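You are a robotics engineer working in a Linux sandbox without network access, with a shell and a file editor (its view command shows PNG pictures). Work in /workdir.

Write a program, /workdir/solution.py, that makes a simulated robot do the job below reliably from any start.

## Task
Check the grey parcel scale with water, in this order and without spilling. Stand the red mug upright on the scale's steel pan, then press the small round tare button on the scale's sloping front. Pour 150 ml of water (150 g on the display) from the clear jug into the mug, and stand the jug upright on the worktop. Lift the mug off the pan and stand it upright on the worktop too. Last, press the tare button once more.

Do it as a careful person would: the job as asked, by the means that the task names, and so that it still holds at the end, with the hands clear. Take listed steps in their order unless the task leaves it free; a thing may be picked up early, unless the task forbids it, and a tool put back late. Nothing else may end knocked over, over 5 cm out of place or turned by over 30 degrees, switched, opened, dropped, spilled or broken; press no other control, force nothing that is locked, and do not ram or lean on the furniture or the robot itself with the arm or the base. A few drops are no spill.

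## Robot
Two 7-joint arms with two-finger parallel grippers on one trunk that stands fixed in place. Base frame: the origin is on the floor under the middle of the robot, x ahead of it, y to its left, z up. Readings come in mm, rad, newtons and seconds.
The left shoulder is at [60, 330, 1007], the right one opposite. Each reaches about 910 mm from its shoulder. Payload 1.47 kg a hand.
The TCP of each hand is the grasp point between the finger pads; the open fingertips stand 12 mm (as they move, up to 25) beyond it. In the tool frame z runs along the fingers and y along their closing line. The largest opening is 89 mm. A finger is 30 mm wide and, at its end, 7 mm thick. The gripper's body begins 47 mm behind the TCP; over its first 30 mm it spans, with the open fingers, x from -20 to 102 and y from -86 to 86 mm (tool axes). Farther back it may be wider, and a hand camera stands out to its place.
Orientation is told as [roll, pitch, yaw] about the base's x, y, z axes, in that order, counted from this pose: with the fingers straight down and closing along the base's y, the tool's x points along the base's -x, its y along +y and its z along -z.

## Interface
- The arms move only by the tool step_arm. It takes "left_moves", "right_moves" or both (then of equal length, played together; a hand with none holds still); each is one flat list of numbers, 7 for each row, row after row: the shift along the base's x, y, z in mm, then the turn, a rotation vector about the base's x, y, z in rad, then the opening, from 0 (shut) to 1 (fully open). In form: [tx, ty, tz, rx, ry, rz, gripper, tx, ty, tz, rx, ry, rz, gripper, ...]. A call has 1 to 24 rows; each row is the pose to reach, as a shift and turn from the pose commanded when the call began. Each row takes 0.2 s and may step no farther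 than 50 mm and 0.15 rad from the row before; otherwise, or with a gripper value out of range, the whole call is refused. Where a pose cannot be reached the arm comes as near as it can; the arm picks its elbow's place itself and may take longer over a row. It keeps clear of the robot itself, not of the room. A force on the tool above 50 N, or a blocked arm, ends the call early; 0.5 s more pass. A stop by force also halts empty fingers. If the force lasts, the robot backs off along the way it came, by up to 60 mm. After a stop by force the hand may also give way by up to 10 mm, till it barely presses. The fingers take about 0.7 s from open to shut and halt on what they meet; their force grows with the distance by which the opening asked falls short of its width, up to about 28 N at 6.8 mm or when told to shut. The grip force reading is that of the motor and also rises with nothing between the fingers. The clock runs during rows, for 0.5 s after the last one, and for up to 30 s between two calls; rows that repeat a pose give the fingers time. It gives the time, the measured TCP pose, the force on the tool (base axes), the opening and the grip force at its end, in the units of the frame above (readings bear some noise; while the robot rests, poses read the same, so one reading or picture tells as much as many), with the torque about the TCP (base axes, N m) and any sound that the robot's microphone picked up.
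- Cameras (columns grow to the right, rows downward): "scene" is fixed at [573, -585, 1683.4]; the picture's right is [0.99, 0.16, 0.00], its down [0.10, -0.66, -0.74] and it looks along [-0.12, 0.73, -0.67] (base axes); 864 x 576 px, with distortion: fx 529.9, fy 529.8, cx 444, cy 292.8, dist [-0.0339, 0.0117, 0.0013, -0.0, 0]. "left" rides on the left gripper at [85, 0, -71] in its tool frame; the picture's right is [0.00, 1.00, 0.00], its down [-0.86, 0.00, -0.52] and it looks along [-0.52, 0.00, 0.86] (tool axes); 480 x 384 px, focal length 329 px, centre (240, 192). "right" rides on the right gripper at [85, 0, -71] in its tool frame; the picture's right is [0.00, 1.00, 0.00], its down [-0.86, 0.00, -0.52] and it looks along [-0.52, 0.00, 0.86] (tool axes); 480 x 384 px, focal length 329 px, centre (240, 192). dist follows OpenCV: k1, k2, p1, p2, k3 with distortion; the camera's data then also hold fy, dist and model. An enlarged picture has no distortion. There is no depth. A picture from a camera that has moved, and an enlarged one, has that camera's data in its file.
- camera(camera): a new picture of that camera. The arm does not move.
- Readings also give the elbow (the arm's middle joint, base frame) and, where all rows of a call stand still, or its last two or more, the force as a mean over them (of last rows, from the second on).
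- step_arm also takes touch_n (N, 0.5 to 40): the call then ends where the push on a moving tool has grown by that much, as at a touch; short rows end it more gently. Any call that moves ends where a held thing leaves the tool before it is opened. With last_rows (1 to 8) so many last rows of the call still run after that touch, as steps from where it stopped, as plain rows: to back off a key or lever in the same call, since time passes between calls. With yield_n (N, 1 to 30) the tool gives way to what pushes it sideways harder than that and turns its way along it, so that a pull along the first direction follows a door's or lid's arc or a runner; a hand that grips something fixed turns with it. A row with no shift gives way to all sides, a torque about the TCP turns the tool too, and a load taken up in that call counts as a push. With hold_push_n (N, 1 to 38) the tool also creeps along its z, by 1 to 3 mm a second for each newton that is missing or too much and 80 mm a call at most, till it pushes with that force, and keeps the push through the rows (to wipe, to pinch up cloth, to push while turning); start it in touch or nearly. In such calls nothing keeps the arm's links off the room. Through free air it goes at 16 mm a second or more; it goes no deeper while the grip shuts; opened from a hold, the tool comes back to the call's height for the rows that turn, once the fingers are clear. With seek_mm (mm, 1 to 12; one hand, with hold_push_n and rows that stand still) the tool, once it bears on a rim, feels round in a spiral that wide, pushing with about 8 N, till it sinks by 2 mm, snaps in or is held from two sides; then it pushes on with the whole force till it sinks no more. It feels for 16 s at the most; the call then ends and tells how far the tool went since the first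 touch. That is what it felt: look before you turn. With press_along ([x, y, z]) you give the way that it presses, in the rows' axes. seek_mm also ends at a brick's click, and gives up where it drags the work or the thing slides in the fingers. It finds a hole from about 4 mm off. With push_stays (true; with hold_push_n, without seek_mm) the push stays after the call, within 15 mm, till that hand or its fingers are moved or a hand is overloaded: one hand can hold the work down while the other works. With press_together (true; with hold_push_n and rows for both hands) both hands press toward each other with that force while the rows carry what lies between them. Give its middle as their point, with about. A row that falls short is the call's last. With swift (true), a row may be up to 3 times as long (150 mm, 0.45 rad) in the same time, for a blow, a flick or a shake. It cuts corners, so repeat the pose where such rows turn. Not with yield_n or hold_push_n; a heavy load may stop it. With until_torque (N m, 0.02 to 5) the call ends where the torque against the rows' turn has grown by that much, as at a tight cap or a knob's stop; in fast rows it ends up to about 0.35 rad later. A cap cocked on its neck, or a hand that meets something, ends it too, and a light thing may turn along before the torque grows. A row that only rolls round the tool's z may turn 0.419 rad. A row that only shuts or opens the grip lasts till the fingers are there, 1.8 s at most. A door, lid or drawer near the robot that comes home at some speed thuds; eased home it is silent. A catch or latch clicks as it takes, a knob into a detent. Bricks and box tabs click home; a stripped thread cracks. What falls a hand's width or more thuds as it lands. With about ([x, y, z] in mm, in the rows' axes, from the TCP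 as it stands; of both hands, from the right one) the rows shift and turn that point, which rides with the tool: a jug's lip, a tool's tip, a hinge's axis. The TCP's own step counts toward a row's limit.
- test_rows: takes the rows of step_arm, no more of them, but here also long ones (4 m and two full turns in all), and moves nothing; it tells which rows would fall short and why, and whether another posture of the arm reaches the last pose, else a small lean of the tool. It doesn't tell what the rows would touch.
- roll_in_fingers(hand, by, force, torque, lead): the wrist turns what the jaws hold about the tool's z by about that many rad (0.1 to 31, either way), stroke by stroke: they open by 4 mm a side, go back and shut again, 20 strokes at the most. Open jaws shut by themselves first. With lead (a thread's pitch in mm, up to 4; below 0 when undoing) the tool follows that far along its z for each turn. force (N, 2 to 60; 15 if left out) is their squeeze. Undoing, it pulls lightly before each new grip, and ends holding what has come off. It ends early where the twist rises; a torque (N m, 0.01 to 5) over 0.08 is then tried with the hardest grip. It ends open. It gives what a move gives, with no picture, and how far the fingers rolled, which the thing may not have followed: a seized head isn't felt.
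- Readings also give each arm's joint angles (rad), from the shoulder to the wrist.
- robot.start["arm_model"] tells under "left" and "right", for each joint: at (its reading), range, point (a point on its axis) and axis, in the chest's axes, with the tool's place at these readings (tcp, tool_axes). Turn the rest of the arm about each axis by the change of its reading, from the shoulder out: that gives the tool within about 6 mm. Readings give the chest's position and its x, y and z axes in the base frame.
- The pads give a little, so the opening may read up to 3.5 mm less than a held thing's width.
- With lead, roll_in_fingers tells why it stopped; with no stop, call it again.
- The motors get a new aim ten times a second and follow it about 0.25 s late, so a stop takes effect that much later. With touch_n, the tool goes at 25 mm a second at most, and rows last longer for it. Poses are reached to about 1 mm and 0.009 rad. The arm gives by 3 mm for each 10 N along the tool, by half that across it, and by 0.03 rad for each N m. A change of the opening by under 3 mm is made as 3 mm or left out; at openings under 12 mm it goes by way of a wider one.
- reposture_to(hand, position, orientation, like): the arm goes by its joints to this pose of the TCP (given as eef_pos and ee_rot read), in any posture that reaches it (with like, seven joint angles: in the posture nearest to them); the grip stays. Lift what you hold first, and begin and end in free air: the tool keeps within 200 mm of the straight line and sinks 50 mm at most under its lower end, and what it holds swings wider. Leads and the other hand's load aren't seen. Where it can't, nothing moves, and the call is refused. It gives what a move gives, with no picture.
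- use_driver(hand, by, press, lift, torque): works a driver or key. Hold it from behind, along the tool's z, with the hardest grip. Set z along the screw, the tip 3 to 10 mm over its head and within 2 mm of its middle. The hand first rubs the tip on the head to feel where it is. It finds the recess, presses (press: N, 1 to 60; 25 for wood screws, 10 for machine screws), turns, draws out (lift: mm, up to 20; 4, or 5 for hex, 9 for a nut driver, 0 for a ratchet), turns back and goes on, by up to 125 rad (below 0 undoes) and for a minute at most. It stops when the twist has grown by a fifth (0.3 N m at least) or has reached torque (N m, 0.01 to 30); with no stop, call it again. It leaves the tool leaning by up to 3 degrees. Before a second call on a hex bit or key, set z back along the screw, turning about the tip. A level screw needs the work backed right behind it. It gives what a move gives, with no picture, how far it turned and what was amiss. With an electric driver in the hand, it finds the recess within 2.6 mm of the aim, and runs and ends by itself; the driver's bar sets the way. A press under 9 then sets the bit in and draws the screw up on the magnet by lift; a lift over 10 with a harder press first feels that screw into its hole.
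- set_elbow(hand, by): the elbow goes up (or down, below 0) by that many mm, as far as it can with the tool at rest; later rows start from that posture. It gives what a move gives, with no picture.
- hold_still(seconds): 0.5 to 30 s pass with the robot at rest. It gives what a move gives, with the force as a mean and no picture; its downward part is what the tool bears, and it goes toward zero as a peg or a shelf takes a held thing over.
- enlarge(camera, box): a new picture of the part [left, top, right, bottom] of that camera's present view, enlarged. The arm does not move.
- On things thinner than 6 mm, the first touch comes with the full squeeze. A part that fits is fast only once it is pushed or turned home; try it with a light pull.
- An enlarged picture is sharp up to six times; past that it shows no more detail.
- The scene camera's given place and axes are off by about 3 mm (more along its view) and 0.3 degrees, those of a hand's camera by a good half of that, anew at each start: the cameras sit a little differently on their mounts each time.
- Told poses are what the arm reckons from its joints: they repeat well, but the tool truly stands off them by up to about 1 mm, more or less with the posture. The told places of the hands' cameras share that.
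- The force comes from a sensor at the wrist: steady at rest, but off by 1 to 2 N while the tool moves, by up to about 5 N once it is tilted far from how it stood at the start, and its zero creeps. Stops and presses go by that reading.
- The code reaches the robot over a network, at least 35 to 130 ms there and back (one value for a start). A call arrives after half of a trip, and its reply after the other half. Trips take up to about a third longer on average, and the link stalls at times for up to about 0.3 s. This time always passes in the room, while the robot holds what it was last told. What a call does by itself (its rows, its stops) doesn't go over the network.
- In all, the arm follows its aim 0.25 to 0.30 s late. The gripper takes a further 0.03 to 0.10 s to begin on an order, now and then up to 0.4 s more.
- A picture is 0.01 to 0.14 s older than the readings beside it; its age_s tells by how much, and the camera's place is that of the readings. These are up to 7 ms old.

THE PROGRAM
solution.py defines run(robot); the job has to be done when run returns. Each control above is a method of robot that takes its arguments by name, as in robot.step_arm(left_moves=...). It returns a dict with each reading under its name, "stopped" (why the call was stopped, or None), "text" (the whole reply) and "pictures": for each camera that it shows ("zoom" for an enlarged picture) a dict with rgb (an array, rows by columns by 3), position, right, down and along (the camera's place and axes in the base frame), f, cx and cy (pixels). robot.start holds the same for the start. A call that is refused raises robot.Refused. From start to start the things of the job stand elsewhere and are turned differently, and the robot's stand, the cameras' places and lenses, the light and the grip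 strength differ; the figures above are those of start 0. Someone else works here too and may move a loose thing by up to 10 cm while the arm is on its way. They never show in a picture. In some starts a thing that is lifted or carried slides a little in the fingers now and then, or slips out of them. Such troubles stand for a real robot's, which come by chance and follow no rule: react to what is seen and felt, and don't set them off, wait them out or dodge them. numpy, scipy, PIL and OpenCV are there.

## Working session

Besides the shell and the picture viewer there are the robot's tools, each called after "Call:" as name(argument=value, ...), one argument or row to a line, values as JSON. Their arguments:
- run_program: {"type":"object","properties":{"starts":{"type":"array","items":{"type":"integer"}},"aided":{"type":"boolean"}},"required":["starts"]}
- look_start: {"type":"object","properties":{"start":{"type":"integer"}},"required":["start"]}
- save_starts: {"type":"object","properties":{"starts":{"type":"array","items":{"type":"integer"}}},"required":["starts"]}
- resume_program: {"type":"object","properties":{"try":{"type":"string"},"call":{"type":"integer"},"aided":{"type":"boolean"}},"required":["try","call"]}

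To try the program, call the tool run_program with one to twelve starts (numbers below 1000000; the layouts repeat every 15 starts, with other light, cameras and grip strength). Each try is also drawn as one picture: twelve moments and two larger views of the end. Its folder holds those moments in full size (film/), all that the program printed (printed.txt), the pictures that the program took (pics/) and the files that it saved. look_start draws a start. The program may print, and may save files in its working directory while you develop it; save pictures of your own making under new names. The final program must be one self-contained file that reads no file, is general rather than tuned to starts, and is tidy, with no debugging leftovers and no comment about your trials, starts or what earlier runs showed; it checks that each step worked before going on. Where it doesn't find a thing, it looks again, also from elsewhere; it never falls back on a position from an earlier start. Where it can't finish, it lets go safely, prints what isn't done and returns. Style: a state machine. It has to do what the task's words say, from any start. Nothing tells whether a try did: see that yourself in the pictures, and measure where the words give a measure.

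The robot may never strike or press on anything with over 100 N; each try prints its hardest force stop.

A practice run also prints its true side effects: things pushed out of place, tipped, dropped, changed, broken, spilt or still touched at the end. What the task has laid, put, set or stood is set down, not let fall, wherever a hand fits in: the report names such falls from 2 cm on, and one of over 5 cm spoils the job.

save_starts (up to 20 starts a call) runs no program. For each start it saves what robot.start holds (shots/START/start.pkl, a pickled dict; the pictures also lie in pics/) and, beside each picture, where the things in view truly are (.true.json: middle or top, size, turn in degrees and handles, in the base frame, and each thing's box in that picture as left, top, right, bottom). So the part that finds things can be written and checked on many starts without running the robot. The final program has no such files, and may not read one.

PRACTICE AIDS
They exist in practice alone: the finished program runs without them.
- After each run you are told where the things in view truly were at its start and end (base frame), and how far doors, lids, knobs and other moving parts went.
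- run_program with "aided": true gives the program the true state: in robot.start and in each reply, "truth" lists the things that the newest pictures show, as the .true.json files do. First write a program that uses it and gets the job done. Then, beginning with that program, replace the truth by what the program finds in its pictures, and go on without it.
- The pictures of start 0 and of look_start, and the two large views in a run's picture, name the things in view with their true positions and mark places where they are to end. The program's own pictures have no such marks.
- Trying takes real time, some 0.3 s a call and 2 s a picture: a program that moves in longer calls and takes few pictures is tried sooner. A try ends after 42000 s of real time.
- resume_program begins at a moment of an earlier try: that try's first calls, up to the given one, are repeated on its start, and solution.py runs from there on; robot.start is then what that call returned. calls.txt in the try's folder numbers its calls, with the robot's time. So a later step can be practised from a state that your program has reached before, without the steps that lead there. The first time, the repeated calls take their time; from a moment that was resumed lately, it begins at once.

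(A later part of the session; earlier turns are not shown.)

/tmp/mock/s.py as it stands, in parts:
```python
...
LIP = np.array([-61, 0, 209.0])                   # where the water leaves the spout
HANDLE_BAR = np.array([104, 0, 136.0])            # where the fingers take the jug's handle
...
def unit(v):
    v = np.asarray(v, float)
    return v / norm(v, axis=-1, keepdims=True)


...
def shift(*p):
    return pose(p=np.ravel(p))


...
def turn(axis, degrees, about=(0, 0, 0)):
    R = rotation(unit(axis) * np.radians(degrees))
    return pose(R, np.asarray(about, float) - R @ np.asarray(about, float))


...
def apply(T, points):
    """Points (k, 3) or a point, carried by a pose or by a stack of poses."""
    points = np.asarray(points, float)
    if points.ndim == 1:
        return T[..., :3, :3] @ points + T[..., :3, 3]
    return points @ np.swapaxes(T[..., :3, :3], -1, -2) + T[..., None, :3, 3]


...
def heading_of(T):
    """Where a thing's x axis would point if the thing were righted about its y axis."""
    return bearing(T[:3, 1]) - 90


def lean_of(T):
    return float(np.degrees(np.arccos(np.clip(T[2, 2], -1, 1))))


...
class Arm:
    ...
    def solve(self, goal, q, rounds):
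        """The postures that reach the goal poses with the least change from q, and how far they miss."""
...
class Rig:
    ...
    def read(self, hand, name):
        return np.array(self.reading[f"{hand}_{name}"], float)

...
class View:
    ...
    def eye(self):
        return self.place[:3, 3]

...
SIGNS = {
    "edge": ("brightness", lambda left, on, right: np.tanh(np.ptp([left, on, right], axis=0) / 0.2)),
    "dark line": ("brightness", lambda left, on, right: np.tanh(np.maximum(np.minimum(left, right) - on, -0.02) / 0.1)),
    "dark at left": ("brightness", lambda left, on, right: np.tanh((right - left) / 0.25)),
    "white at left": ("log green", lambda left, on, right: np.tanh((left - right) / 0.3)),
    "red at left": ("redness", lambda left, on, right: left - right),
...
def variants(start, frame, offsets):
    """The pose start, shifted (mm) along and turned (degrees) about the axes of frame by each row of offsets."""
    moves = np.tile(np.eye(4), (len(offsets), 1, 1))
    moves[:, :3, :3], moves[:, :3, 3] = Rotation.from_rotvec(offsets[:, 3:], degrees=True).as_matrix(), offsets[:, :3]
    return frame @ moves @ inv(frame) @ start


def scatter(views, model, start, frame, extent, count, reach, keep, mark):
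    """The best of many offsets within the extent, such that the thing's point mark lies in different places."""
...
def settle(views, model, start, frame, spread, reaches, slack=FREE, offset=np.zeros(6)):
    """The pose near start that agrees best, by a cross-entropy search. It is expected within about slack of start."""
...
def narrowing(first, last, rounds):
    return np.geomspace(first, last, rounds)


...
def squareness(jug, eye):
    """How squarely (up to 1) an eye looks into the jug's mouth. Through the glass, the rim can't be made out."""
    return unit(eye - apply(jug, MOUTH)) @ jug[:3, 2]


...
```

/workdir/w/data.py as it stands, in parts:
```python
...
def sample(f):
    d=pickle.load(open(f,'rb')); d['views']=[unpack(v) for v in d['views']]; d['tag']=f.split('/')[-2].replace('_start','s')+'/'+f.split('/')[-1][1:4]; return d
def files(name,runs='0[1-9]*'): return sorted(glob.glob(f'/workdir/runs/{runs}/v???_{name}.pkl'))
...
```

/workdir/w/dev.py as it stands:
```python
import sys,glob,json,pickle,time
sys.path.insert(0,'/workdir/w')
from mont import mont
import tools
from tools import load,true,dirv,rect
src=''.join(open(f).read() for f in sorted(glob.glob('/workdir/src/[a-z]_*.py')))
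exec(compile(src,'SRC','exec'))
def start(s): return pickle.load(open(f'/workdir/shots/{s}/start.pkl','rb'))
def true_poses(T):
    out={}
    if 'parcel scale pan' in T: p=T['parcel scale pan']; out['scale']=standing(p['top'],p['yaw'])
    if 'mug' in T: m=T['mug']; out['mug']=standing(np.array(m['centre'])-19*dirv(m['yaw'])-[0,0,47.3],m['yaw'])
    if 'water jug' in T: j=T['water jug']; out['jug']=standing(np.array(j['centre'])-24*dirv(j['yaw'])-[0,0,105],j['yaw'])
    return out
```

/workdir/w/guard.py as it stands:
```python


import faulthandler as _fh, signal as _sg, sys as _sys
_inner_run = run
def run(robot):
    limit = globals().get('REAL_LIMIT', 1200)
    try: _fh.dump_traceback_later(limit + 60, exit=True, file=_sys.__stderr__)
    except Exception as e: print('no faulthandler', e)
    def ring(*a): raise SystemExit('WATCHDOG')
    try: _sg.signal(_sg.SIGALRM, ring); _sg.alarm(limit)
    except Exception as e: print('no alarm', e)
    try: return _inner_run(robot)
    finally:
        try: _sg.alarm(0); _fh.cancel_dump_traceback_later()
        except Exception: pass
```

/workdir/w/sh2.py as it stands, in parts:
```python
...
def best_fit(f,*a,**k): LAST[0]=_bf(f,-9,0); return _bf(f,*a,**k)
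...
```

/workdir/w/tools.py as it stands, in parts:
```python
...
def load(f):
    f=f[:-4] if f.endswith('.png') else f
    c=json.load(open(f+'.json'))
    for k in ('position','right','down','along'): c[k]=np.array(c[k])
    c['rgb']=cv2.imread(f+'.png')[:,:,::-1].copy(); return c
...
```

```bash
cd /workdir && cat > w/t_fh4.py <<'E'
exec(open('/workdir/w/data.py').read())
name=sys.argv[1]
def variant(k,s):
    return ("brightness", lambda l,o,r: np.maximum(np.tanh(np.maximum(np.minimum(l,r)-o,-0.02)/s), k*np.tanh((o-np.maximum(l,r))/s)))
SIGNS['dark line']={'dark':SIGNS['dark line'],'b7':variant(.7,.1),'b7s':variant(.7,.05),'b1':variant(1,.1)}[name]
def fitit(v,g):
    frame, views, slack = g @ shift(HANDLE_BAR), [v], [2, 6, 5, 5, 5, 5]
    fits = [settle(views, jug_rim, g, frame, [1, 2, 2, 1.2, 1.2, 1.2], narrowing(4, 2.2, 9), slack, offset)
            for offset in [np.zeros(6),*scatter(views, jug_rim, g, frame, [3, 12, 10, 8, 8, 8], 3000, 4, 3, LIP)]]
    return best_fit(fits,-9,0)
out=[]; rng=np.random.default_rng(1)
for f in files('find_held_jug','0[23][348]*'):
    d=sample(f)
    if d['truth'] is None or 'water jug' not in d.get('fresh',{}): continue
    v=d['views'][0]; T=d['truth']; g0=d['args'][0]
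    if lean_of(T)<40: continue
    base=shift(apply(T,LIP)-apply(g0,LIP))@g0; H=turn(Z,-heading_of(g0))
    for kind in (0,1,-1):
        g=variants(base,base@shift(HANDLE_BAR),kind*np.array([[0,6,0,-3,0,-3.5]]))[0]
        F=fitit(v,g)
        out.append(dict(tag=d['tag'],kind=kind,score=F.score,share=F.share,tilt=lean_of(T),meas=apply(H,apply(F.pose,LIP)-apply(g,LIP)),true=apply(H,apply(T,LIP)-apply(g,LIP)),sight=apply(H,unit(apply(g,LIP)-v.eye)),sq=squareness(T,v.eye)))
pickle.dump(out,open(f'/tmp/fh_{name}.pkl','wb'))
E
cat > w/t_fh5.py <<'E'
import pickle,numpy as np,sys
np.set_printoptions(precision=1,suppress=True,linewidth=200)
for name in sys.argv[1:]:
    O=pickle.load(open(f'/tmp/fh_{name}.pkl','rb'))
    for thr in (.56,.62,.7):
      for mode in ('raw','side','kal'):
        E={0:[],1:[]}; worst=[]; none=0
        for o in O:
            s=o['sight']; m=o['meas']
            if o['score']<thr or o['share']<.5: e=np.zeros(3); none+=1
            elif mode=='raw': e=m
            elif mode=='side':
                a=np.array([0,1.,0])-s*s[1]; e=np.array([0,1.,0])*(m@a)/(a@a+.06)
            else:
                P=np.diag([16,144,16.]); R=9*np.eye(3)+400*np.outer(s,s); e=P@np.linalg.solve(P+R,m)
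            err=np.linalg.norm((e-o['true'])[:2]); E[abs(o['kind'])].append(err)
            if o['kind']==0: worst.append((round(err),o['tag']))
        print(name,thr,mode,'none %d/%d'%(none,len(O)),'still',np.percentile(E[0],[50,90,97,100]),'slid',np.percentile(E[1],[50,90,97,100]),sorted(worst)[-2:])
E
export OMP_NUM_THREADS=1; (timeout 270 python3 w/t_fh4.py dark; timeout 270 python3 w/t_fh4.py b7s) & (timeout 270 python3 w/t_fh4.py b7; timeout 270 python3 w/t_fh4.py b1); wait; python3 w/t_fh5.py dark b7 b7s b1
```

```text
dark 0.56 raw none 56/540 still [2.9 6.4 8.1 9.1] slid [ 3.7 19.9 19.9 19.9] [(9, '034s310/044'), (9, '034s316/065')]
dark 0.56 side none 56/540 still [1.  3.5 5.1 8.1] slid [ 2.2 19.9 19.9 19.9] [(7, '034s310/044'), (8, '028s9/071')]
dark 0.56 kal none 56/540 still [1.4 3.4 4.8 7.8] slid [ 3.2 19.9 19.9 19.9] [(7, '034s310/044'), (8, '028s9/071')]
dark 0.62 raw none 74/540 still [2.8 5.9 7.2 8.5] slid [ 3.9 19.9 19.9 19.9] [(9, '033s306/056'), (9, '034s316/065')]
dark 0.62 side none 74/540 still [0.9 3.5 4.6 8.1] slid [ 2.3 19.9 19.9 19.9] [(7, '028s9/027'), (8, '028s9/071')]
dark 0.62 kal none 74/540 still [1.3 3.2 4.4 7.8] slid [ 3.4 19.9 19.9 19.9] [(7, '028s9/027'), (8, '028s9/071')]
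dark 0.7 raw none 125/540 still [2.4 5.7 7.2 8.5] slid [ 4.3 19.9 19.9 19.9] [(9, '033s306/056'), (9, '034s316/065')]
dark 0.7 side none 125/540 still [0.7 3.3 4.3 6.8] slid [ 2.6 19.9 19.9 19.9] [(6, '023s11/025'), (7, '028s9/027')]
dark 0.7 kal none 125/540 still [1.1 3.  4.1 6.6] slid [ 3.9 19.9 19.9 19.9] [(6, '023s11/025'), (7, '028s9/027')]
b7 0.56 raw none 43/540 still [2.8 6.2 7.3 8.6] slid [ 3.6  9.2 19.9 19.9] [(9, '033s306/056'), (9, '034s316/065')]
b7 0.56 side none 43/540 still [1.1 3.5 4.6 7. ] slid [ 2.2  6.8 19.9 19.9] [(6, '033s310/042'), (7, '028s9/027')]
b7 0.56 kal none 43/540 still [1.4 3.3 4.5 6.8] slid [ 3.3  7.7 19.9 19.9] [(6, '033s310/042'), (7, '028s9/027')]
b7 0.62 raw none 51/540 still [2.8 6.2 7.3 8.6] slid [ 3.6 13.  19.9 19.9] [(9, '033s306/056'), (9, '034s316/065')]
b7 0.62 side none 51/540 still [1.1 3.4 4.6 7. ] slid [ 2.2  8.3 19.9 19.9] [(6, '033s310/042'), (7, '028s9/027')]
b7 0.62 kal none 51/540 still [1.4 3.3 4.5 6.8] slid [ 3.3  8.7 19.9 19.9] [(6, '033s310/042'), (7, '028s9/027')]
b7 0.7 raw none 85/540 still [2.7 6.  7.3 8.6] slid [ 3.9 19.9 19.9 19.9] [(9, '033s306/056'), (9, '034s316/065')]
b7 0.7 side none 85/540 still [1.  3.4 4.4 7. ] slid [ 2.4 19.9 19.9 19.9] [(6, '023s11/025'), (7, '028s9/027')]
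b7 0.7 kal none 85/540 still [1.3 3.  4.3 6.8] slid [ 3.5 19.9 19.9 19.9] [(6, '023s11/025'), (7, '028s9/027')]
b7s 0.56 raw none 25/540 still [ 3.2  6.3  8.8 14.5] slid [ 3.7  9.2 19.9 19.9] [(13, '034s312/090'), (15, '034s317/066')]
b7s 0.56 side none 25/540 still [ 1.3  4.   5.9 12.3] slid [ 2.1  6.  19.9 19.9] [(8, '028s9/071'), (12, '033s308/038')]
b7s 0.56 kal none 25/540 still [ 1.5  4.1  5.8 11.2] slid [ 3.2  6.9 19.9 19.9] [(8, '028s9/071'), (11, '033s308/038')]
b7s 0.62 raw none 39/540 still [ 3.1  6.1  8.  13.4] slid [ 3.7  9.8 19.9 19.9] [(9, '033s310/042'), (13, '034s312/090')]
b7s 0.62 side none 39/540 still [1.2 3.8 5.6 7.8] slid [ 2.2  6.4 19.9 19.9] [(7, '034s317/062'), (8, '028s9/071')]
b7s 0.62 kal none 39/540 still [1.4 3.6 5.3 7.6] slid [ 3.2  7.3 19.9 19.9] [(7, '028s9/027'), (8, '028s9/071')]
b7s 0.7 raw none 57/540 still [ 2.9  6.1  8.  13.4] slid [ 3.7 19.9 19.9 19.9] [(9, '033s310/042'), (13, '034s312/090')]
b7s 0.7 side none 57/540 still [1.1 3.6 4.9 7.8] slid [ 2.3 19.9 19.9 19.9] [(7, '028s9/027'), (8, '028s9/071')]
b7s 0.7 kal none 57/540 still [1.3 3.5 4.7 7.6] slid [ 3.3 19.9 19.9 19.9] [(7, '028s9/027'), (8, '028s9/071')]
b1 0.56 raw none 30/540 still [ 3.   6.1  8.4 11. ] slid [ 3.5  7.9 19.9 19.9] [(10, '034s317/086'), (11, '034s317/064')]
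b1 0.56 side none 30/540 still [1.2 3.5 4.6 6.2] slid [ 2.2  5.9 19.9 19.9] [(6, '023s11/025'), (6, '034s317/064')]
b1 0.56 kal none 30/540 still [1.5 3.3 4.6 6.1] slid [ 3.3  7.1 19.9 19.9] [(6, '023s11/025'), (6, '034s317/064')]
b1 0.62 raw none 49/540 still [ 2.9  6.1  8.1 10.1] slid [ 3.5  9.7 19.9 19.9] [(9, '034s316/065'), (10, '034s317/086')]
b1 0.62 side none 49/540 still [1.1 3.5 4.4 6.2] slid [ 2.3  7.5 19.9 19.9] [(5, '033s310/042'), (6, '023s11/025')]
b1 0.62 kal none 49/540 still [1.4 3.3 4.4 6.1] slid [ 3.4  8.2 19.9 19.9] [(5, '033s310/042'), (6, '023s11/025')]
b1 0.7 raw none 70/540 still [ 2.9  6.1  8.1 10.1] slid [ 3.6 19.9 19.9 19.9] [(9, '034s316/065'), (10, '034s317/086')]
b1 0.7 side none 70/540 still [1.  3.4 4.4 6.2] slid [ 2.4 19.9 19.9 19.9] [(5, '033s310/042'), (6, '023s11/025')]
b1 0.7 kal none 70/540 still [1.4 3.1 4.4 6.1] slid [ 3.5 19.9 19.9 19.9] [(5, '033s310/042'), (6, '023s11/025')]
```

```bash
cd /workdir && ls && ls src w && wc -l src/* && cat w/ed.py w/build.sh w/final.py w/mockall.sh
```

```text
__pycache__
pics
runs
shots
solution.py
src
src_bak_028
src_bak_030
src_bak_032
src_old
start0
w
src:
a_head.py
b_geom.py
c_arm.py
d_ways.py
e_rig.py
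f_view.py
g_display.py
h_fit.py
i_jug.py
j_mug.py
j_scale.py
k_eyes.py
m_job.py

w:
a.png
b.png
bodies.pkl
build.sh
cfg.py
data.py
dev.py
e2.py
e3.py
e4.py
e5.py
e6.py
e7.py
e8.py
ed.py
explore.py
explore2.py
final.py
glyphs.txt
guard.py
lib0.py
lib1.py
mk.py
mock.py
mockall.sh
mont.py
mp.py
resume_head.py
seq.sh
sh2.py
shadow.py
show.py
solution_final_031.py
t_balls.py
t_fb.py
t_fh.py
t_fh2.py
t_fh3.py
t_fh4.py
t_fh5.py
t_fj.py
t_fj2.py
t_fj3.py
t_fj4.py
t_fm.py
t_fm2.py
t_fs.py
t_hang.py
t_jug.py
t_lie.py
t_mug.py
t_ocr.py
t_ocr2.py
t_off.py
t_plan.py
t_press.py
t_reg.py
t_relay.py
t_x.py
t_y.py
tools.py
vs.py
    41 src/a_head.py
    97 src/b_geom.py
   298 src/c_arm.py
   257 src/d_ways.py
   134 src/e_rig.py
    76 src/f_view.py
    56 src/g_display.py
    95 src/h_fit.py
    63 src/i_jug.py
   100 src/j_mug.py
    60 src/j_scale.py
    71 src/k_eyes.py
   687 src/m_job.py
  2035 total
def sub(f,a,b):
    f='/workdir/'+f; s=open(f).read(); assert s.count(a)==1,(f,a[:60],s.count(a)); open(f,'w').write(s.replace(a,b))
def between(f,a,b,new):
    f='/workdir/'+f; s=open(f).read(); assert s.count(a)==1,(f,a,s.count(a)); i=s.index(a); j=s.index(b,i+1) if b else len(s); open(f,'w').write(s[:i]+new+s[j:])
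#!/bin/bash
# development build: sources + extras + real-time watchdog
cd /workdir; cat src/[a-z]_*.py "$@" w/guard.py > solution.py; python3 -m py_compile solution.py && wc -l solution.py
grep -n "^\s*while " solution.py && echo "!!! WHILE LOOP !!!"
exit 0
import glob,ast,re,collections,sys
s='\n\n\n'.join(open(f).read().strip('\n') for f in sorted(glob.glob('/workdir/src/[a-z]_*.py')))+'\n'
s=re.sub(r'\n{4,}','\n\n\n',s)
out=sys.argv[1] if len(sys.argv)>1 else '/workdir/solution.py'
open(out,'w').write(s); t=ast.parse(s); compile(s,'s','exec')
print(s.count('\n'),'lines; long:',[i+1 for i,l in enumerate(s.split('\n')) if len(l)>120], 'while:',sum(isinstance(n,ast.While) for n in ast.walk(t)))
loads=collections.Counter(n.id for n in ast.walk(t) if isinstance(n,ast.Name) and isinstance(n.ctx,ast.Load))
attrs=collections.Counter(n.attr for n in ast.walk(t) if isinstance(n,ast.Attribute) and isinstance(n.ctx,ast.Load))
strs={n.value for n in ast.walk(t) if isinstance(n,ast.Constant) and isinstance(n.value,str)}
for n in ast.walk(t):
    if isinstance(n,(ast.FunctionDef,ast.ClassDef)) and not(loads[n.name] or attrs[n.name] or n.name in strs or n.name.startswith('__') or n.name=='run'): print('unused def',n.name)
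    if isinstance(n,ast.Attribute) and isinstance(n.ctx,ast.Store) and not attrs[n.attr]: print('unused attr',n.attr)
    if isinstance(n,(ast.Import,ast.ImportFrom)):
        for a in n.names:
            if not loads[a.asname or a.name]: print('unused import',a.name)
    if isinstance(n,ast.FunctionDef):
        l={m.id for m in ast.walk(n) if isinstance(m,ast.Name) and isinstance(m.ctx,ast.Load)}
        st={m.id for m in ast.walk(n) if isinstance(m,ast.Name) and isinstance(m.ctx,ast.Store)}|{a.arg for a in n.args.args}
        u=st-l-{'_','self','eye'}
        if u: print('unused local',n.name,u)
for n in t.body:
    if isinstance(n,ast.Assign):
        for m in ast.walk(n):
            if isinstance(m,ast.Name) and isinstance(m.ctx,ast.Store) and not loads[m.id]: print('unused const',m.id)
import builtins
defined={n.id for n in ast.walk(t) if isinstance(n,ast.Name) and isinstance(n.ctx,ast.Store)}|{n.name for n in ast.walk(t) if isinstance(n,(ast.FunctionDef,ast.ClassDef,ast.ExceptHandler))}|{n.arg for n in ast.walk(t) if isinstance(n,ast.arg)}|{a.asname or a.name for n in ast.walk(t) if isinstance(n,(ast.Import,ast.ImportFrom)) for a in n.names}
print('undefined',set(loads)-defined-set(dir(builtins)))
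#!/bin/bash
cd /tmp/mock; cp /workdir/solution.py s.py
for s in ${@:-$(seq 0 14)}; do echo $s; done | OMP_NUM_THREADS=1 xargs -P2 -I{} sh -c 'timeout 200 python3 /workdir/w/mock.py {} s.py > m{}.txt 2>&1'
for s in ${@:-$(seq 0 14)}; do echo "$s: rep $(grep -c reposture m$s.txt) look $(grep look_from m$s.txt | sed 's/.*look_from \(.\).*/\1/' | tr -d '\n') | $(grep begin m$s.txt | head -5| sed 's/.*begin \(.\)[a-z]* cost \([0-9.]*\) open \([0-9]*\) pitch \([-0-9]*\).*/\1\2o\3p\4/' | tr '\n' ' ') | $(grep -v '^\[' m$s.txt | sed 's/The scale is checked./OK/;s/mock ended after//' | uniq | tail -5 | cut -c1-110 | tr '\n' ';')"; done
```

```bash
cd /workdir && cat src/m_job.py
```

```text
# ---------------------------------------------------------------- knowing where things are

RIMS = {"mug": circle(MUG_RADIUS, MUG_HEIGHT, 24), "jug": circle(JUG_RADIUS, JUG_HEIGHT, 24)}
TEXT_POINTS = WINDOW + np.array([[x, 0, z] for x in (-50, -17, 17, 50) for z in (-16, 16)])


def vantages(point):
    """Directions from which to look at a thing: steeply from the robot's side, then from its left and right."""
    back = bearing(-point)
    return [apply(turn(Z, back + swing) @ turn(Y, -height), X) for swing, height in ((0, 62), (70, 55), (-70, 55))]


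def turned_by(before, after):
    """Degrees by which a standing or lying thing has turned about the vertical."""
    axis = 2 if has_fallen(before) else 0
    return wrap(bearing(after[:3, axis]) - bearing(before[:3, axis]))


class Workplace:
    """What is known of the things, the looks that keep it up to date, and the free hands' moves between them."""

    def __init__(self, robot):
        self.rig = Rig(robot)
        self.eyes = Eyes(self.rig)
        self.scale, self.worktop = None, None
        self.unseen = min(self.rig.tool(hand)[2, 3] for hand in HANDS) - 70
        self.things = {}                    # poses of the mug and the jug, while no hand holds them
        self.measured = set()               # those of them whose pose a hand's camera gave
        self.sightings = {}                 # where the scene camera saw them last, its error included
        self.parked = set()
        self.busy = None                    # the hand that is at work and can't go to look
        self.load, self.held = None, None   # what that hand holds, and its pose in the tool's frame

    def load_pose(self):
        return self.rig.tool(self.busy) @ self.held

    def load_balls(self):
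        return [carry_balls(self.load_pose(), BALLS[self.load])] if self.load else []

    def room(self, hand, swept=()):
        others = np.vstack([self.rig.balls(other(hand)), *self.load_balls(), *swept]) + [0, 0, 0, 15]
        return Room(self.scale, self.worktop, self.unseen, self.things, others)

    def ranked(self, hand, ways, room=None):
        return rank_ways(self.rig.arms[hand], hand, room or self.room(hand), ways, self.rig.joints(hand))

    def go_to(self, hand, ways, room=None):
        """Goes to the beginning of the first of the ranked ways that can be reached, and returns that way."""
        arm, room = self.rig.arms[hand], room or self.room(hand)
        for way in ways[:4]:
            def will_do(q, caution=1.0):
                return np.abs(q - way.posture).max() < 0.8 and bool(rank_ways(arm, hand, room, [way], q, True, caution))

            self.parked.discard(hand)
            self.rig.grip(hand, min(way.opening, self.rig.opening[hand]))
            try:
                self.rig.go_to_posture(hand, room, way.posture, will_do)
            except NoWay:
                continue
            if will_do(self.rig.joints(hand), 0.3):
                self.rig.grip(hand, way.opening)
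                return way
        raise NoWay(f"no way for the {hand} arm")

    def park(self, hand):
        if hand not in self.parked:
            self.go_to(hand, self.ranked(hand, rest_ways(self.rig.arms[hand])))
            self.parked.add(hand)

    def park_both(self):
        for hand in HANDS:
            self.park(hand)

    def hands_by_nearness(self, point):
        return sorted(HANDS, key=lambda hand: norm(self.rig.arms[hand].shoulder - point))

    def look_from(self, points, toward, distances, skip, cone=30, swept=()):
        """Takes a free hand to where its camera sees the points, and returns the hand; or None."""
        for hand in (hand for hand in self.hands_by_nearness(points.mean(0)) if hand != self.busy):
            if not self.busy:
                self.park(other(hand))
            room = self.room(hand, swept)
            ways = look_ways(room, points, toward, distances, (*skip, "unseen"), cone)
            try:
                self.go_to(hand, self.ranked(hand, ways, room), room)
            except NoWay:
                continue
            return hand
        return None

    def recognise(self, name, view, wide=False, slack=4):
        if name == "jug":
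            return find_jug(view, at_height(self.things[name], self.worktop), known=not wide)
        return find_mug(view, (self.worktop, self.scale[2, 3]), slack, self.things[name])

    def glance(self, name, cameras=CAMERAS, least=0.4, slack=4, unmoved=False):
        """Looks for the thing with the cameras as they are, and returns the camera that finds it; or None."""
        blinds = [balls + [0, 0, 0, 12] for balls in self.load_balls()]
        for view in self.eyes.pictures(apply(self.things[name], RIMS[name]), 210, least, cameras, blinds):
            seen = self.recognise(name, view, slack=slack)
            if seen is None:
                continue
            if view.camera in HANDS:
                self.things[name], self.measured = seen, self.measured | {name}
            else:
                self.note_sighting(name, seen, view.eye, unmoved)
            return view.camera
        return None

    def note_sighting(self, name, seen, eye, unmoved):
        """Takes in the pose that the scene camera gives.

        If it is near to that from a hand's camera, or the thing hasn't moved since, it is the scene camera that is off.
        """
        known = self.things[name]
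        if abs(seen[2, 3] - known[2, 3]) < 25 and not has_fallen(seen) and not has_fallen(known):
            seen = grounded(seen, RIMS[name].mean(0), eye, known[2, 3])
        sighting, off = seen[:3, 3] + self.eyes.scene_error, seen[:3, 3] - known[:3, 3]
        unmoved = unmoved or norm(sighting - self.sightings.get(name, np.inf)) < 5
        self.sightings[name] = sighting
        if name in self.measured and norm(off) < (25 if unmoved else 8):
            self.eyes.scene_error += off
        else:
            self.things[name], self.measured = seen, self.measured - {name}

    def inspect(self, name, slack=4):
        """Looks closely at the thing from one side after the other, and returns the hand that finds it; or None."""
        rim = apply(self.things[name], RIMS[name][::3] * [1.9, 1.9, 1])
        for toward, distances in zip(vantages(rim.mean(0)), ((300, 380), (380, 460), (380, 460))):
            hand = self.look_from(rim, toward, distances, (name, "worktop"))
            if hand and self.glance(name, (hand,), slack=slack):
                return hand
        return None

    def search(self, finder, name, middle):
        """Searches whole pictures: the scene camera's, then the hands' from round about the point middle."""
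        found = finder(self.eyes.picture("scene"))
        for aside, side in ((0, 0), (0, 1), (0, 2), (250, 0), (-250, 0)):
            if found is None:
                spot = middle + aside * Y
                hand = self.look_from(spot[None], vantages(spot)[side], (420, 500, 580), tuple(self.things))
                found = hand and finder(self.eyes.picture(hand))
        if found is None:
            raise Trouble(f"the {name} isn't found")
        return found

    def find(self, name, closely=False):
        """The thing's pose: by a glance, else by a close look, else by a search of the worktop."""
        camera = not closely and self.glance(name) or self.inspect(name) or closely and self.glance(name)
        if camera in HANDS:
            self.glance(name, ("scene",), unmoved=True)
        elif not camera:
            self.things[name] = self.search(lambda view: self.recognise(name, view, True), name,
                                            apply(self.things[name], RIMS[name].mean(0)))
            self.measured.discard(name)
        return self.things[name]

    def confirm(self, name):
        """Makes sure that the thing has not been moved, as far as it is in view; tells whether it is."""
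        before = self.things[name]
        seen = self.glance(name)
        if norm(self.things[name][:3, 3] - before[:3, 3]) > 20:
            raise Trouble(f"the {name} has been moved")
        return seen

    def refresh_scale(self):
        """Finds the scale anew in the scene camera's picture, as far as the arms leave it in view."""
        for view in self.eyes.pictures(apply(self.scale, PAN_CORNERS), 330, 0.5, ("scene",)):
            start = at_height(self.scale, self.worktop + PAN_HEIGHT)
            fit = best_fit([fit_scale(view, start, 4)], 0.6, 0.5)
            seen = fit.pose if fit else find_scale(view, raised(start, -PAN_HEIGHT)[:3, 3], 4)
            self.scale = self.scale if seen is None else seen

    def find_display_camera(self, swept=()):
        """A camera that reads the display past the balls in swept, and the reading."""
        text, front = apply(self.scale, TEXT_POINTS), -self.scale[:3, 1]
        for camera in (camera for camera in CAMERAS if camera != self.busy):
            view = self.eyes.outlook(camera, swept)
            clear = camera == "scene" or not swept or ball_gap(self.rig.balls(camera)[None], np.vstack(swept))[0] > 20
            if clear and unit(view.eye - text.mean(0)) @ front > 0.35 and view.sees(text, spare=12).all():
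                grams = self.eyes.grams(camera, self.scale)
                if grams is not None:
                    return camera, grams
        for swing, rise, cone in ((0, 0.3, 55), (40, 0.6, 40), (-40, 0.6, 40)):
            toward = apply(turn(Z, swing), front) + rise * Z
            hand = self.look_from(text, toward, (450, 600, 750, 900), ("display", "post", "wall"), cone, swept)
            grams = self.eyes.grams(hand, self.scale) if hand else None
            if grams is not None:
                return hand, grams
        raise Trouble("the display can't be read")

    def find_everything(self):
        """The first survey. The mug gives the worktop's height and the scene camera's error, which the glass needs."""
        shoulders = np.mean([arm.shoulder for arm in self.rig.arms.values()], 0)
        grounds = shoulders[2] + np.arange(-370, 100, 60)
        mug = self.search(lambda view: find_mug(view, grounds, 25), "mug", shoulders + 550 * X)
        for view in self.eyes.pictures(apply(mug, RIMS["mug"]), 130, cameras=("scene",)):
            mug = next(T for T in (find_mug(view, mug[2, 3] + np.array([-40, 0, 40]), 25), mug) if T is not None)
        self.scale = self.search(lambda view: find_scale(view, mug[:3, 3], 20), "scale", mug[:3, 3] + 150 * X)
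        self.things, self.worktop = {"mug": mug}, self.scale[2, 3] - PAN_HEIGHT
        self.unseen = min(self.unseen, self.worktop + JUG_HEIGHT + 10)
        if not self.inspect("mug", slack=12):
            raise Trouble("the mug isn't seen from near by")
        self.worktop = self.things["mug"][2, 3]
        self.glance("mug", ("scene",), unmoved=True)
        self.refresh_scale()
        front = shift(apply(self.scale, [0, -300, 0]) * [1, 1, 0] + self.worktop * Z)
        self.things["jug"] = self.search(lambda view: find_jug(view, front, known=False), "jug", apply(front, 150 * Z))
        self.find("jug", closely=True)
        self.unseen = None


# ---------------------------------------------------------------- taking and setting down

HELD_WIDTHS = {FULL_OPENING: (70, 85), RIM_OPENING: (1, 16), HANDLE_OPENING: (9, 28)}   # by the opening before
UPRIGHT_SAG, TILTED_SAG = 13, 4.5   # degrees by which the jug sags in the fingers
AWKWARD_COST = 4.5                  # of a way that runs close to obstacles or to the joints' ends


class Handling(Workplace):
    """The work of the busy hand."""

    def __init__(self, robot):
        super().__init__(robot)
        self.way = None                     # the way that the hand is on
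        self.retreat = None                 # the shift that gets it clear, while it is close to something
        self.trail = []                     # the poses through which it has carried its load
        self.unladen = 0.0                  # its force reading without the load
        self.filled = {"jug"}               # the things that have water in them
        self.upset = set()                  # those of them that have fallen

    def begin(self, plans, purpose):
        """Puts one hand at the beginning of the best way that the first workable plan(hand) gives."""
        def offers(plan):
            """The nearer hand's ways at once if they are easy, else those of both hands in the order of their cost."""
            awkward = []
            for hand in self.hands_by_nearness(self.scale[:3, 3]):
                self.park(other(hand))
                ways = plan(hand)
                if ways and ways[0].cost < AWKWARD_COST:
                    yield ways
                elif ways:
                    awkward.append(ways)
            yield from sorted(awkward, key=lambda ways: ways[0].cost)

        for ways in itertools.chain.from_iterable(map(offers, plans)):
            hand = ways[0].hand
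            self.park(other(hand))
            with contextlib.suppress(NoWay):
                self.way, self.busy = self.go_to(hand, ways), hand
                return self.way
        raise NoWay(f"neither arm has a way to {purpose}")

    def draw_back(self):
        hand, retreat = self.busy, self.retreat
        self.busy, self.retreat = None, None
        stopped = self.rig.follow(hand, [retreat @ self.rig.aim[hand]], mm=15)
        if stopped and stopped != OUT_OF_REACH:
            raise Trouble(f"the {hand} hand can't draw back: {stopped}")

    def close_in(self, name):
        """Brings the open fingers round the thing, with a look before each stage and before they shut."""
        way, planned = self.way, self.things[name]
        if not self.glance(name, least=0.15):
            if not self.inspect(name):
                raise Trouble(f"the {name} isn't where it was")
            self.park(other(way.hand))
        self.confirm("jug" if name == "mug" else "mug")
        take, round_ = way.take, name == "mug" and not has_fallen(planned)
        for distance in (50, 0, None):
            seen = self.things[name]
            turned = turned_by(planned, seen)
            better = (shift(apply(seen, MUG_MIDDLE)) @ turn(Z, 0 if round_ else turned)
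                      @ shift(-apply(planned, MUG_MIDDLE)) @ way.take)
            if (norm(better[:3, 3] - take[:3, 3]) > (8 if distance is None else 12)
                    or np.degrees(norm(step_between(planned, seen)[1])) > (16 if round_ else 11)):
                raise Trouble(f"the {name} has been moved")
            if distance is not None:
                take, self.retreat = better, shift(-(STAND_OFF - distance) * better[:3, 2])
                self.rig.move(way.hand, [back_off(take, distance)], mm=8, touch_n=6)
                if not has_fallen(planned):
                    self.glance(name, least=0.25)
        return take

    def pick_up(self, name, least_weight):
        """Takes and lifts the thing, and returns its weight."""
        hand = self.busy
        self.unladen = self.rig.borne(hand)
< truncated lines 289-360 >
... self.scale[2, 3] if over_pan else self.worktop
        laid = name == "mug" and lean_of(thing) > 80
        self.things[name], self.load = thing if laid else standing([*thing[:2, 3], ground], heading_of(thing)), None
        self.measured.discard(name)
        self.rig.grip(hand, LOOSE_OPENING if name == "jug" else self.way.opening)
        out = -45 * unit(here[:3, 2] * [1, 1, name == "mug"])
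        self.retreat = shift(-STAND_OFF * here[:3, 2] - out)
        if self.rig.follow(hand, [shift(out) @ here], mm=5, touch_n=6):
            # A finger has caught on the thing: it is brought back to the middle of its play.
            self.glance(name, least=0.25)
            aside = (self.things[name] @ inv(self.way.held) - here)[:3, 3] @ here[:3, 1]
            middle = here @ shift(0, np.clip(aside, -10, 10), 0)
            self.rig.follow(hand, [middle, shift(out) @ middle], mm=5, touch_n=12)
        self.draw_back()

    def let_go(self):
        """After a trouble: stands what is held where it was taken from, and gets the hand clear."""
        for _ in range(2):
            try:
                if self.load:
                    self.put_back()
            except Trouble as trouble:
                print(f"setting the load down: {trouble}")
        if self.load:
            self.release()
        if self.retreat is not None:
            self.rig.grip(self.busy, self.way.opening)
            self.draw_back()
        self.busy = None


# ---------------------------------------------------------------- the job

EMPTY_JUG_GRAMS = 890
WATER_HELD = ((0, 25, 75, 145, 235, 330, 440, 550, 790, 1160), (89, 86, 83, 80, 77, 74, 71, 68, 62, 50))  # ml at tilts
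ML_PER_DEGREE = 30
LOOK_TIME = 0.12                    # seconds that a reading of the display takes
DISPLAY_STEP = 5                    # grams


class Job(Handling):
    """The states. Each does its step, checks it and returns the name of the next state."""

    def __init__(self, robot):
        super().__init__(robot)
        self.mug_home = None                # where the mug stood on the worktop
        self.brimming = None                # the tilt at which the water in the jug is about to run
        self.display_camera = None
        self.tared, self.poured = False, False

    def survey(self):
        self.park_both()
        self.find_everything()
        self.mug_home = self.things["mug"][:3, 3]
        return "take_mug"

    # ------------------------------------------------ the mug

    def mug_is_placed(self):
        """Whether the mug stands upright where it belongs: on the pan, or after the pouring on the worktop."""
        x, y, z = apply(inv(self.scale), self.things["mug"][:3, 3])
        there = z < -PAN_HEIGHT / 2 if self.poured else abs(x) < 110 and -85 < y < 20 and abs(z) < 25
        return there and not has_fallen(self.things["mug"])

    def mug_spots(self, ground):
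        """Places for the mug's foot, with their costs."""
        if ground == "scale":
            return [(apply(self.scale, [x, y, 0]), cost) for x, y, cost in ((0, -40, 0), (60, -50, 0.6))]
        x, y, _ = apply(inv(self.scale), self.mug_home)
        places = ((x, y, 0), (x, -320, 0.3), (x - 60, -300, 0.6), (150, -310, 0.8), (200, -370, 1.2))
        return [(apply(self.scale, [x, y, 0]) * [1, 1, 0] + self.worktop * Z, cost) for x, y, cost in places]

    def plan_mug_carrying(self, hand, ground, rests=stood_mugs, tried=(0, 12, 30, 70)):
        """Ways to take the mug and to rest it on the ground. The holds are tried in batches, the best first."""
        arm, room, spots = self.rig.arms[hand], self.room(hand), self.mug_spots(ground)
        holds = self.ranked(hand, mug_taking(arm, room, righting=rests is stood_mugs))
        for first, last in zip(tried, tried[1:]):
            ways = []
            for hold, (spot, cost) in itertools.product(holds[first:last], spots):
                ways += mug_carrying(room, hold, [(end, cost + more) for end, more in rests(arm, hold, spot)])
            ways = self.ranked(hand, ways)
            if ways:
                return ways
        return []

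    def plan_mug_turning(self, hand):
        """Ways to lay a fallen mug down elsewhere, so that it can be stood up from there."""
        self.park(hand)
        fallen, ways = self.things["mug"], self.plan_mug_carrying(hand, "worktop", laid_mugs)
        ends = list({(way.put @ way.held).round().astype(int).tobytes(): way for way in ways[::-1]}.values())
        try:
            for way in sorted(ends, key=lambda way: way.cost)[:30]:
                self.things["mug"] = way.put @ way.held
                if any(self.plan_mug_carrying(either, "worktop", tried=(0, 3)) for either in HANDS):
                    return [way]
        finally:
            self.things["mug"] = fallen
        return []

    def after_mug(self):
        return "take_jug" if self.tared and not self.poured else "tare"

    def take_mug(self):
        mug = self.find("mug", closely="mug" not in self.measured)
        if self.mug_is_placed():
            return self.after_mug()
        if has_fallen(mug):
            self.upset |= self.filled & {"mug"}
        # Where it can't be done in one go, the mug is first put elsewhere on the worktop, for another grasp.
        grounds = ("worktop",) if self.poured else ("scale", "worktop")
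        plans = [functools.partial(self.plan_mug_carrying, ground=ground) for ground in grounds]
        self.begin(plans + [self.plan_mug_turning] * has_fallen(mug), "carry the mug")
        self.pick_up("mug", 1.5)
        return "stand_mug"

    def stand_mug(self):
        self.carry(self.way.legs["carry"].poses, mm=20, degrees=4)
        self.set_down(self.way.put)
        self.find("mug")
        return self.after_mug() if self.mug_is_placed() else "take_mug"

    # ------------------------------------------------ the button

    def tare(self):
        self.refresh_scale()
        way = self.begin([lambda hand: self.ranked(hand, press_ways(self.scale))], "press the button")
        button, normal, press = apply(self.scale, BUTTON), self.scale[:3, :3] @ SLOPE, way.press
        sightings = (find_button(view, self.scale) for view in self.eyes.pictures(button[None], 45, 1))
        press = shift(next((seen for seen in sightings if seen is not None), button) - button) @ press
        self.retreat = shift(self.rig.aim[way.hand][:3, 3] - way.press[:3, 3])
        self.rig.move(way.hand, [shift(15 * normal) @ press], mm=18, touch_n=8)
        for force in (6, 8, 10, 12):
            stopped = self.rig.follow(way.hand, [shift(-20 * normal) @ press], mm=2, touch_n=force)
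            if not stopped or "click" in self.rig.reading["text"]:
                break
        self.draw_back()
        grams = self.find_display_camera()[1]
        if grams != 0:
            raise Trouble(f"the display shows {grams} g after the press")
        self.tared = True
        return "clear" if self.poured else "take_jug"

    # ------------------------------------------------ the jug

    def take_jug(self):
        self.find("mug")
        if not self.mug_is_placed():
            return "take_mug"
        self.find("jug", closely=True)
        eye = self.eyes.outlook("scene").eye
        self.begin([lambda hand: self.ranked(hand, pour_ways(self.rig.arms[hand], self.room(hand), eye))], "pour")
        water = self.pick_up("jug", 6) / 9.81e-3 - EMPTY_JUG_GRAMS
        self.brimming = float(np.interp(water, *WATER_HELD))
        self.held = self.way.held @ turn(Y, -TILTED_SAG, HANDLE_BAR)
        return "aim"

    def glance_at_held_jug(self):
        """Finds how the jug sits in the fingers, if a camera looks into its mouth; tells whether it did."""
        jug = self.load_pose()
        sag = turn(Y, np.interp(lean_of(jug), (0, 50), (TILTED_SAG - UPRIGHT_SAG, 0)), HANDLE_BAR)
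        cameras = [c for c in ("scene", other(self.busy)) if squareness(jug @ sag, self.eyes.outlook(c).eye) > 0.3]
        for view in self.eyes.pictures(apply(jug @ sag, RIMS["jug"]), 110, 0.6, cameras):
            seen = find_held_jug(view, jug @ sag)
            if seen is not None:
                self.held = inv(self.rig.tool(self.busy)) @ seen @ inv(sag)
                return True
        return False

    def inspect_held_jug(self):
        """The same, with the free hand's camera where the others don't show it."""
        if self.glance_at_held_jug():
            return True
        jug = self.load_pose()
        return any(self.look_from(apply(jug, RIMS["jug"][::3]), toward, (350, 460, 600), ("mug",), 42)
                   and self.glance_at_held_jug() for toward in (jug[:3, 2], jug[:3, 2] + Z))

    def pouring_tool(self, tilt, spare=0):
        return pouring_jug(self.things["mug"], self.way.heading, tilt, spare) @ inv(self.held)

    def see_spout(self):
        """Finds how the jug sits in the fingers: here, or else farther and farther back along the way it came."""
        trail = self.trail
        if self.inspect_held_jug():
            return
        for back_to in (len(trail) // 2, len(self.way.legs["lift"].poses), 2):
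            self.park(other(self.busy))
            self.carry_back(back_to)
            if self.inspect_held_jug():
                self.park(other(self.busy))
                return self.carry(trail[back_to + 1:], mm=18, degrees=3)
        raise Trouble("the jug's spout isn't seen")

    def aim(self):
        self.carry(self.way.legs["carry"].poses, mm=18, degrees=3)
        if not self.confirm("mug"):
            self.inspect("mug")
            self.park(other(self.busy))
        if not self.mug_is_placed():
            raise Trouble("the mug has been moved")
        self.carry([self.pouring_tool(tilt, 25) for tilt in (46, 52)], mm=10, degrees=2)
        self.see_spout()
        arm = self.rig.arms[self.busy]
        poses = [self.pouring_tool(tilt, 10) for tilt in (55, 60)] + [self.pouring_tool(tilt) for tilt in (70, 80, 90)]
        tools, links = arm.balls(arm.track(poses, self.rig.joints(self.busy)))
        self.display_camera, _ = self.find_display_camera([*links, *carry_balls(tools @ self.held, BALLS["jug"])])
        self.carry([self.pouring_tool(min(61, self.brimming - 12), 8)], mm=10, degrees=2)
        return "pour"

    def grams(self):
        for _ in range(4):
            grams = self.eyes.grams(self.display_camera, self.scale)
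            if grams is not None:
                return grams
        raise Trouble("the display can't be read")

    def tilt_to(self, tilt, degrees=3.0):
        """Tilts the jug by up to degrees a row. The first rows also make up for a slide in the fingers."""
        here = self.rig.aim[self.busy]
        now = lean_of(here @ self.held)
        first, *rest = map(self.pouring_tool, np.linspace(now, tilt, int(abs(tilt - now) / degrees) + 2)[1:])
        rows = int(np.degrees(norm(step_between(here, first)[1])) / (degrees + 2)) + 1
        self.check_hold(self.rig.step(self.busy, line(here, first, rows) + rest))

    def follow_lip(self):
        """Keeps track of the lip as the jug creeps in the fingers. The tilt is left as reckoned, for a steady flow."""
        before = self.held
        if self.glance_at_held_jug():
            crept = apply(self.held, LIP) - apply(before, LIP)
            self.held = shift(np.clip(norm(crept) - 3, 0, 8) * unit(crept + 1e-9)) @ before

    def let_run(self):
        """Tilts the jug on, ever more slowly, till the last of the water trickles in."""
        tilt, readings = self.brimming - 2, []
        self.tilt_to(tilt)
        self.follow_lip()
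        now = self.rig.reading["time"]
        for _ in range(200):
            grams = self.grams()
            if grams >= TARGET_GRAMS:
                break
            now = max(now, self.rig.reading["time"]) + LOOK_TIME
            readings.append((now, grams))
            times, amounts = (np.array(readings) - [now, 0]).T
            recent = times >= min(-2.2, times[-3:][0])
            flow, amount = np.polyfit(times[recent], amounts[recent], 1) if len(times) > 2 else (0, grams)
            missing = TARGET_GRAMS - DISPLAY_STEP / 2 - np.clip(amount, grams - DISPLAY_STEP / 2, grams + 1)
            if tilt > min(self.brimming + 12 + (grams - amounts[0]) / 20, POUR_END + 5):
                raise Trouble("the water doesn't reach the mug")
            if missing > 1.4 * flow:
                wanted = np.clip(missing / 2.8, 5, 22)
                tilt += np.clip(0.8 * flow / ML_PER_DEGREE + 0.06 * (wanted - flow), -1.5, 1.2)
                self.tilt_to(tilt)
                if missing > 30:
                    self.follow_lip()
        self.brimming = tilt - 1

    def pour(self):
        self.glance_at_held_jug()
        grams = self.grams()
        if grams >= TARGET_GRAMS:
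            self.poured = True
            print(f"The display shows {grams} g" + (", which is too much." if grams > TARGET_GRAMS else "."))
            return "stand_jug"
        self.filled.add("mug")
        try:
            self.let_run()
        finally:
            if self.load:
                self.tilt_to(58, 4)
        self.rig.wait(1)
        return "pour"

    def stand_jug(self):
        self.put_back()
        self.find("jug")
        return "take_mug"

    def clear(self):
        self.park_both()
        self.find("jug")
        self.find("mug")
        self.park_both()
        return "done" if self.mug_is_placed() else "take_mug"


# For each state: what is left undone if it fails for good, and the state that tries it again.
STATES = {
    "survey": ("finding the mug, the jug and the scale", "survey"),
    "take_mug": ("taking the mug", "take_mug"),
    "stand_mug": ("standing the mug in its place", "take_mug"),
    "tare": ("pressing the tare button", "tare"),
    "take_jug": ("taking the jug", "take_jug"),
    "aim": ("bringing the jug over the mug", "take_jug"),
    "pour": ("pouring 150 g", "take_jug"),
    "stand_jug": ("standing the jug on the worktop", "take_mug"),
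    "clear": ("the last look at the mug and the jug", "clear"),
}
MOST_STEPS, MOST_TROUBLES = 60, 7


def run(robot):
    job, state, troubles = Job(robot), "survey", collections.Counter()
    for _ in range(MOST_STEPS):
        try:
            state = getattr(job, state)()
        except Trouble as trouble:
            print(f"{STATES[state][0]}: {trouble}")
            troubles[state] += 1
            if troubles[state] >= MOST_TROUBLES:
                break
            state = STATES[state][1]
            get_clear(job)
        if state == "done":
            break
    get_clear(job)
    for name in sorted(job.upset):
        print(f"Not done: working without a spill. The {name} fell with water in it.")
    if state != "done":
        print(f"Not done: {STATES[state][0]}, and the steps after it.")
    elif not job.upset:
        print("The scale is checked.")


def get_clear(job):
    try:
        job.let_go()
    except Trouble as trouble:
        print(f"getting the hand clear: {trouble}")
```

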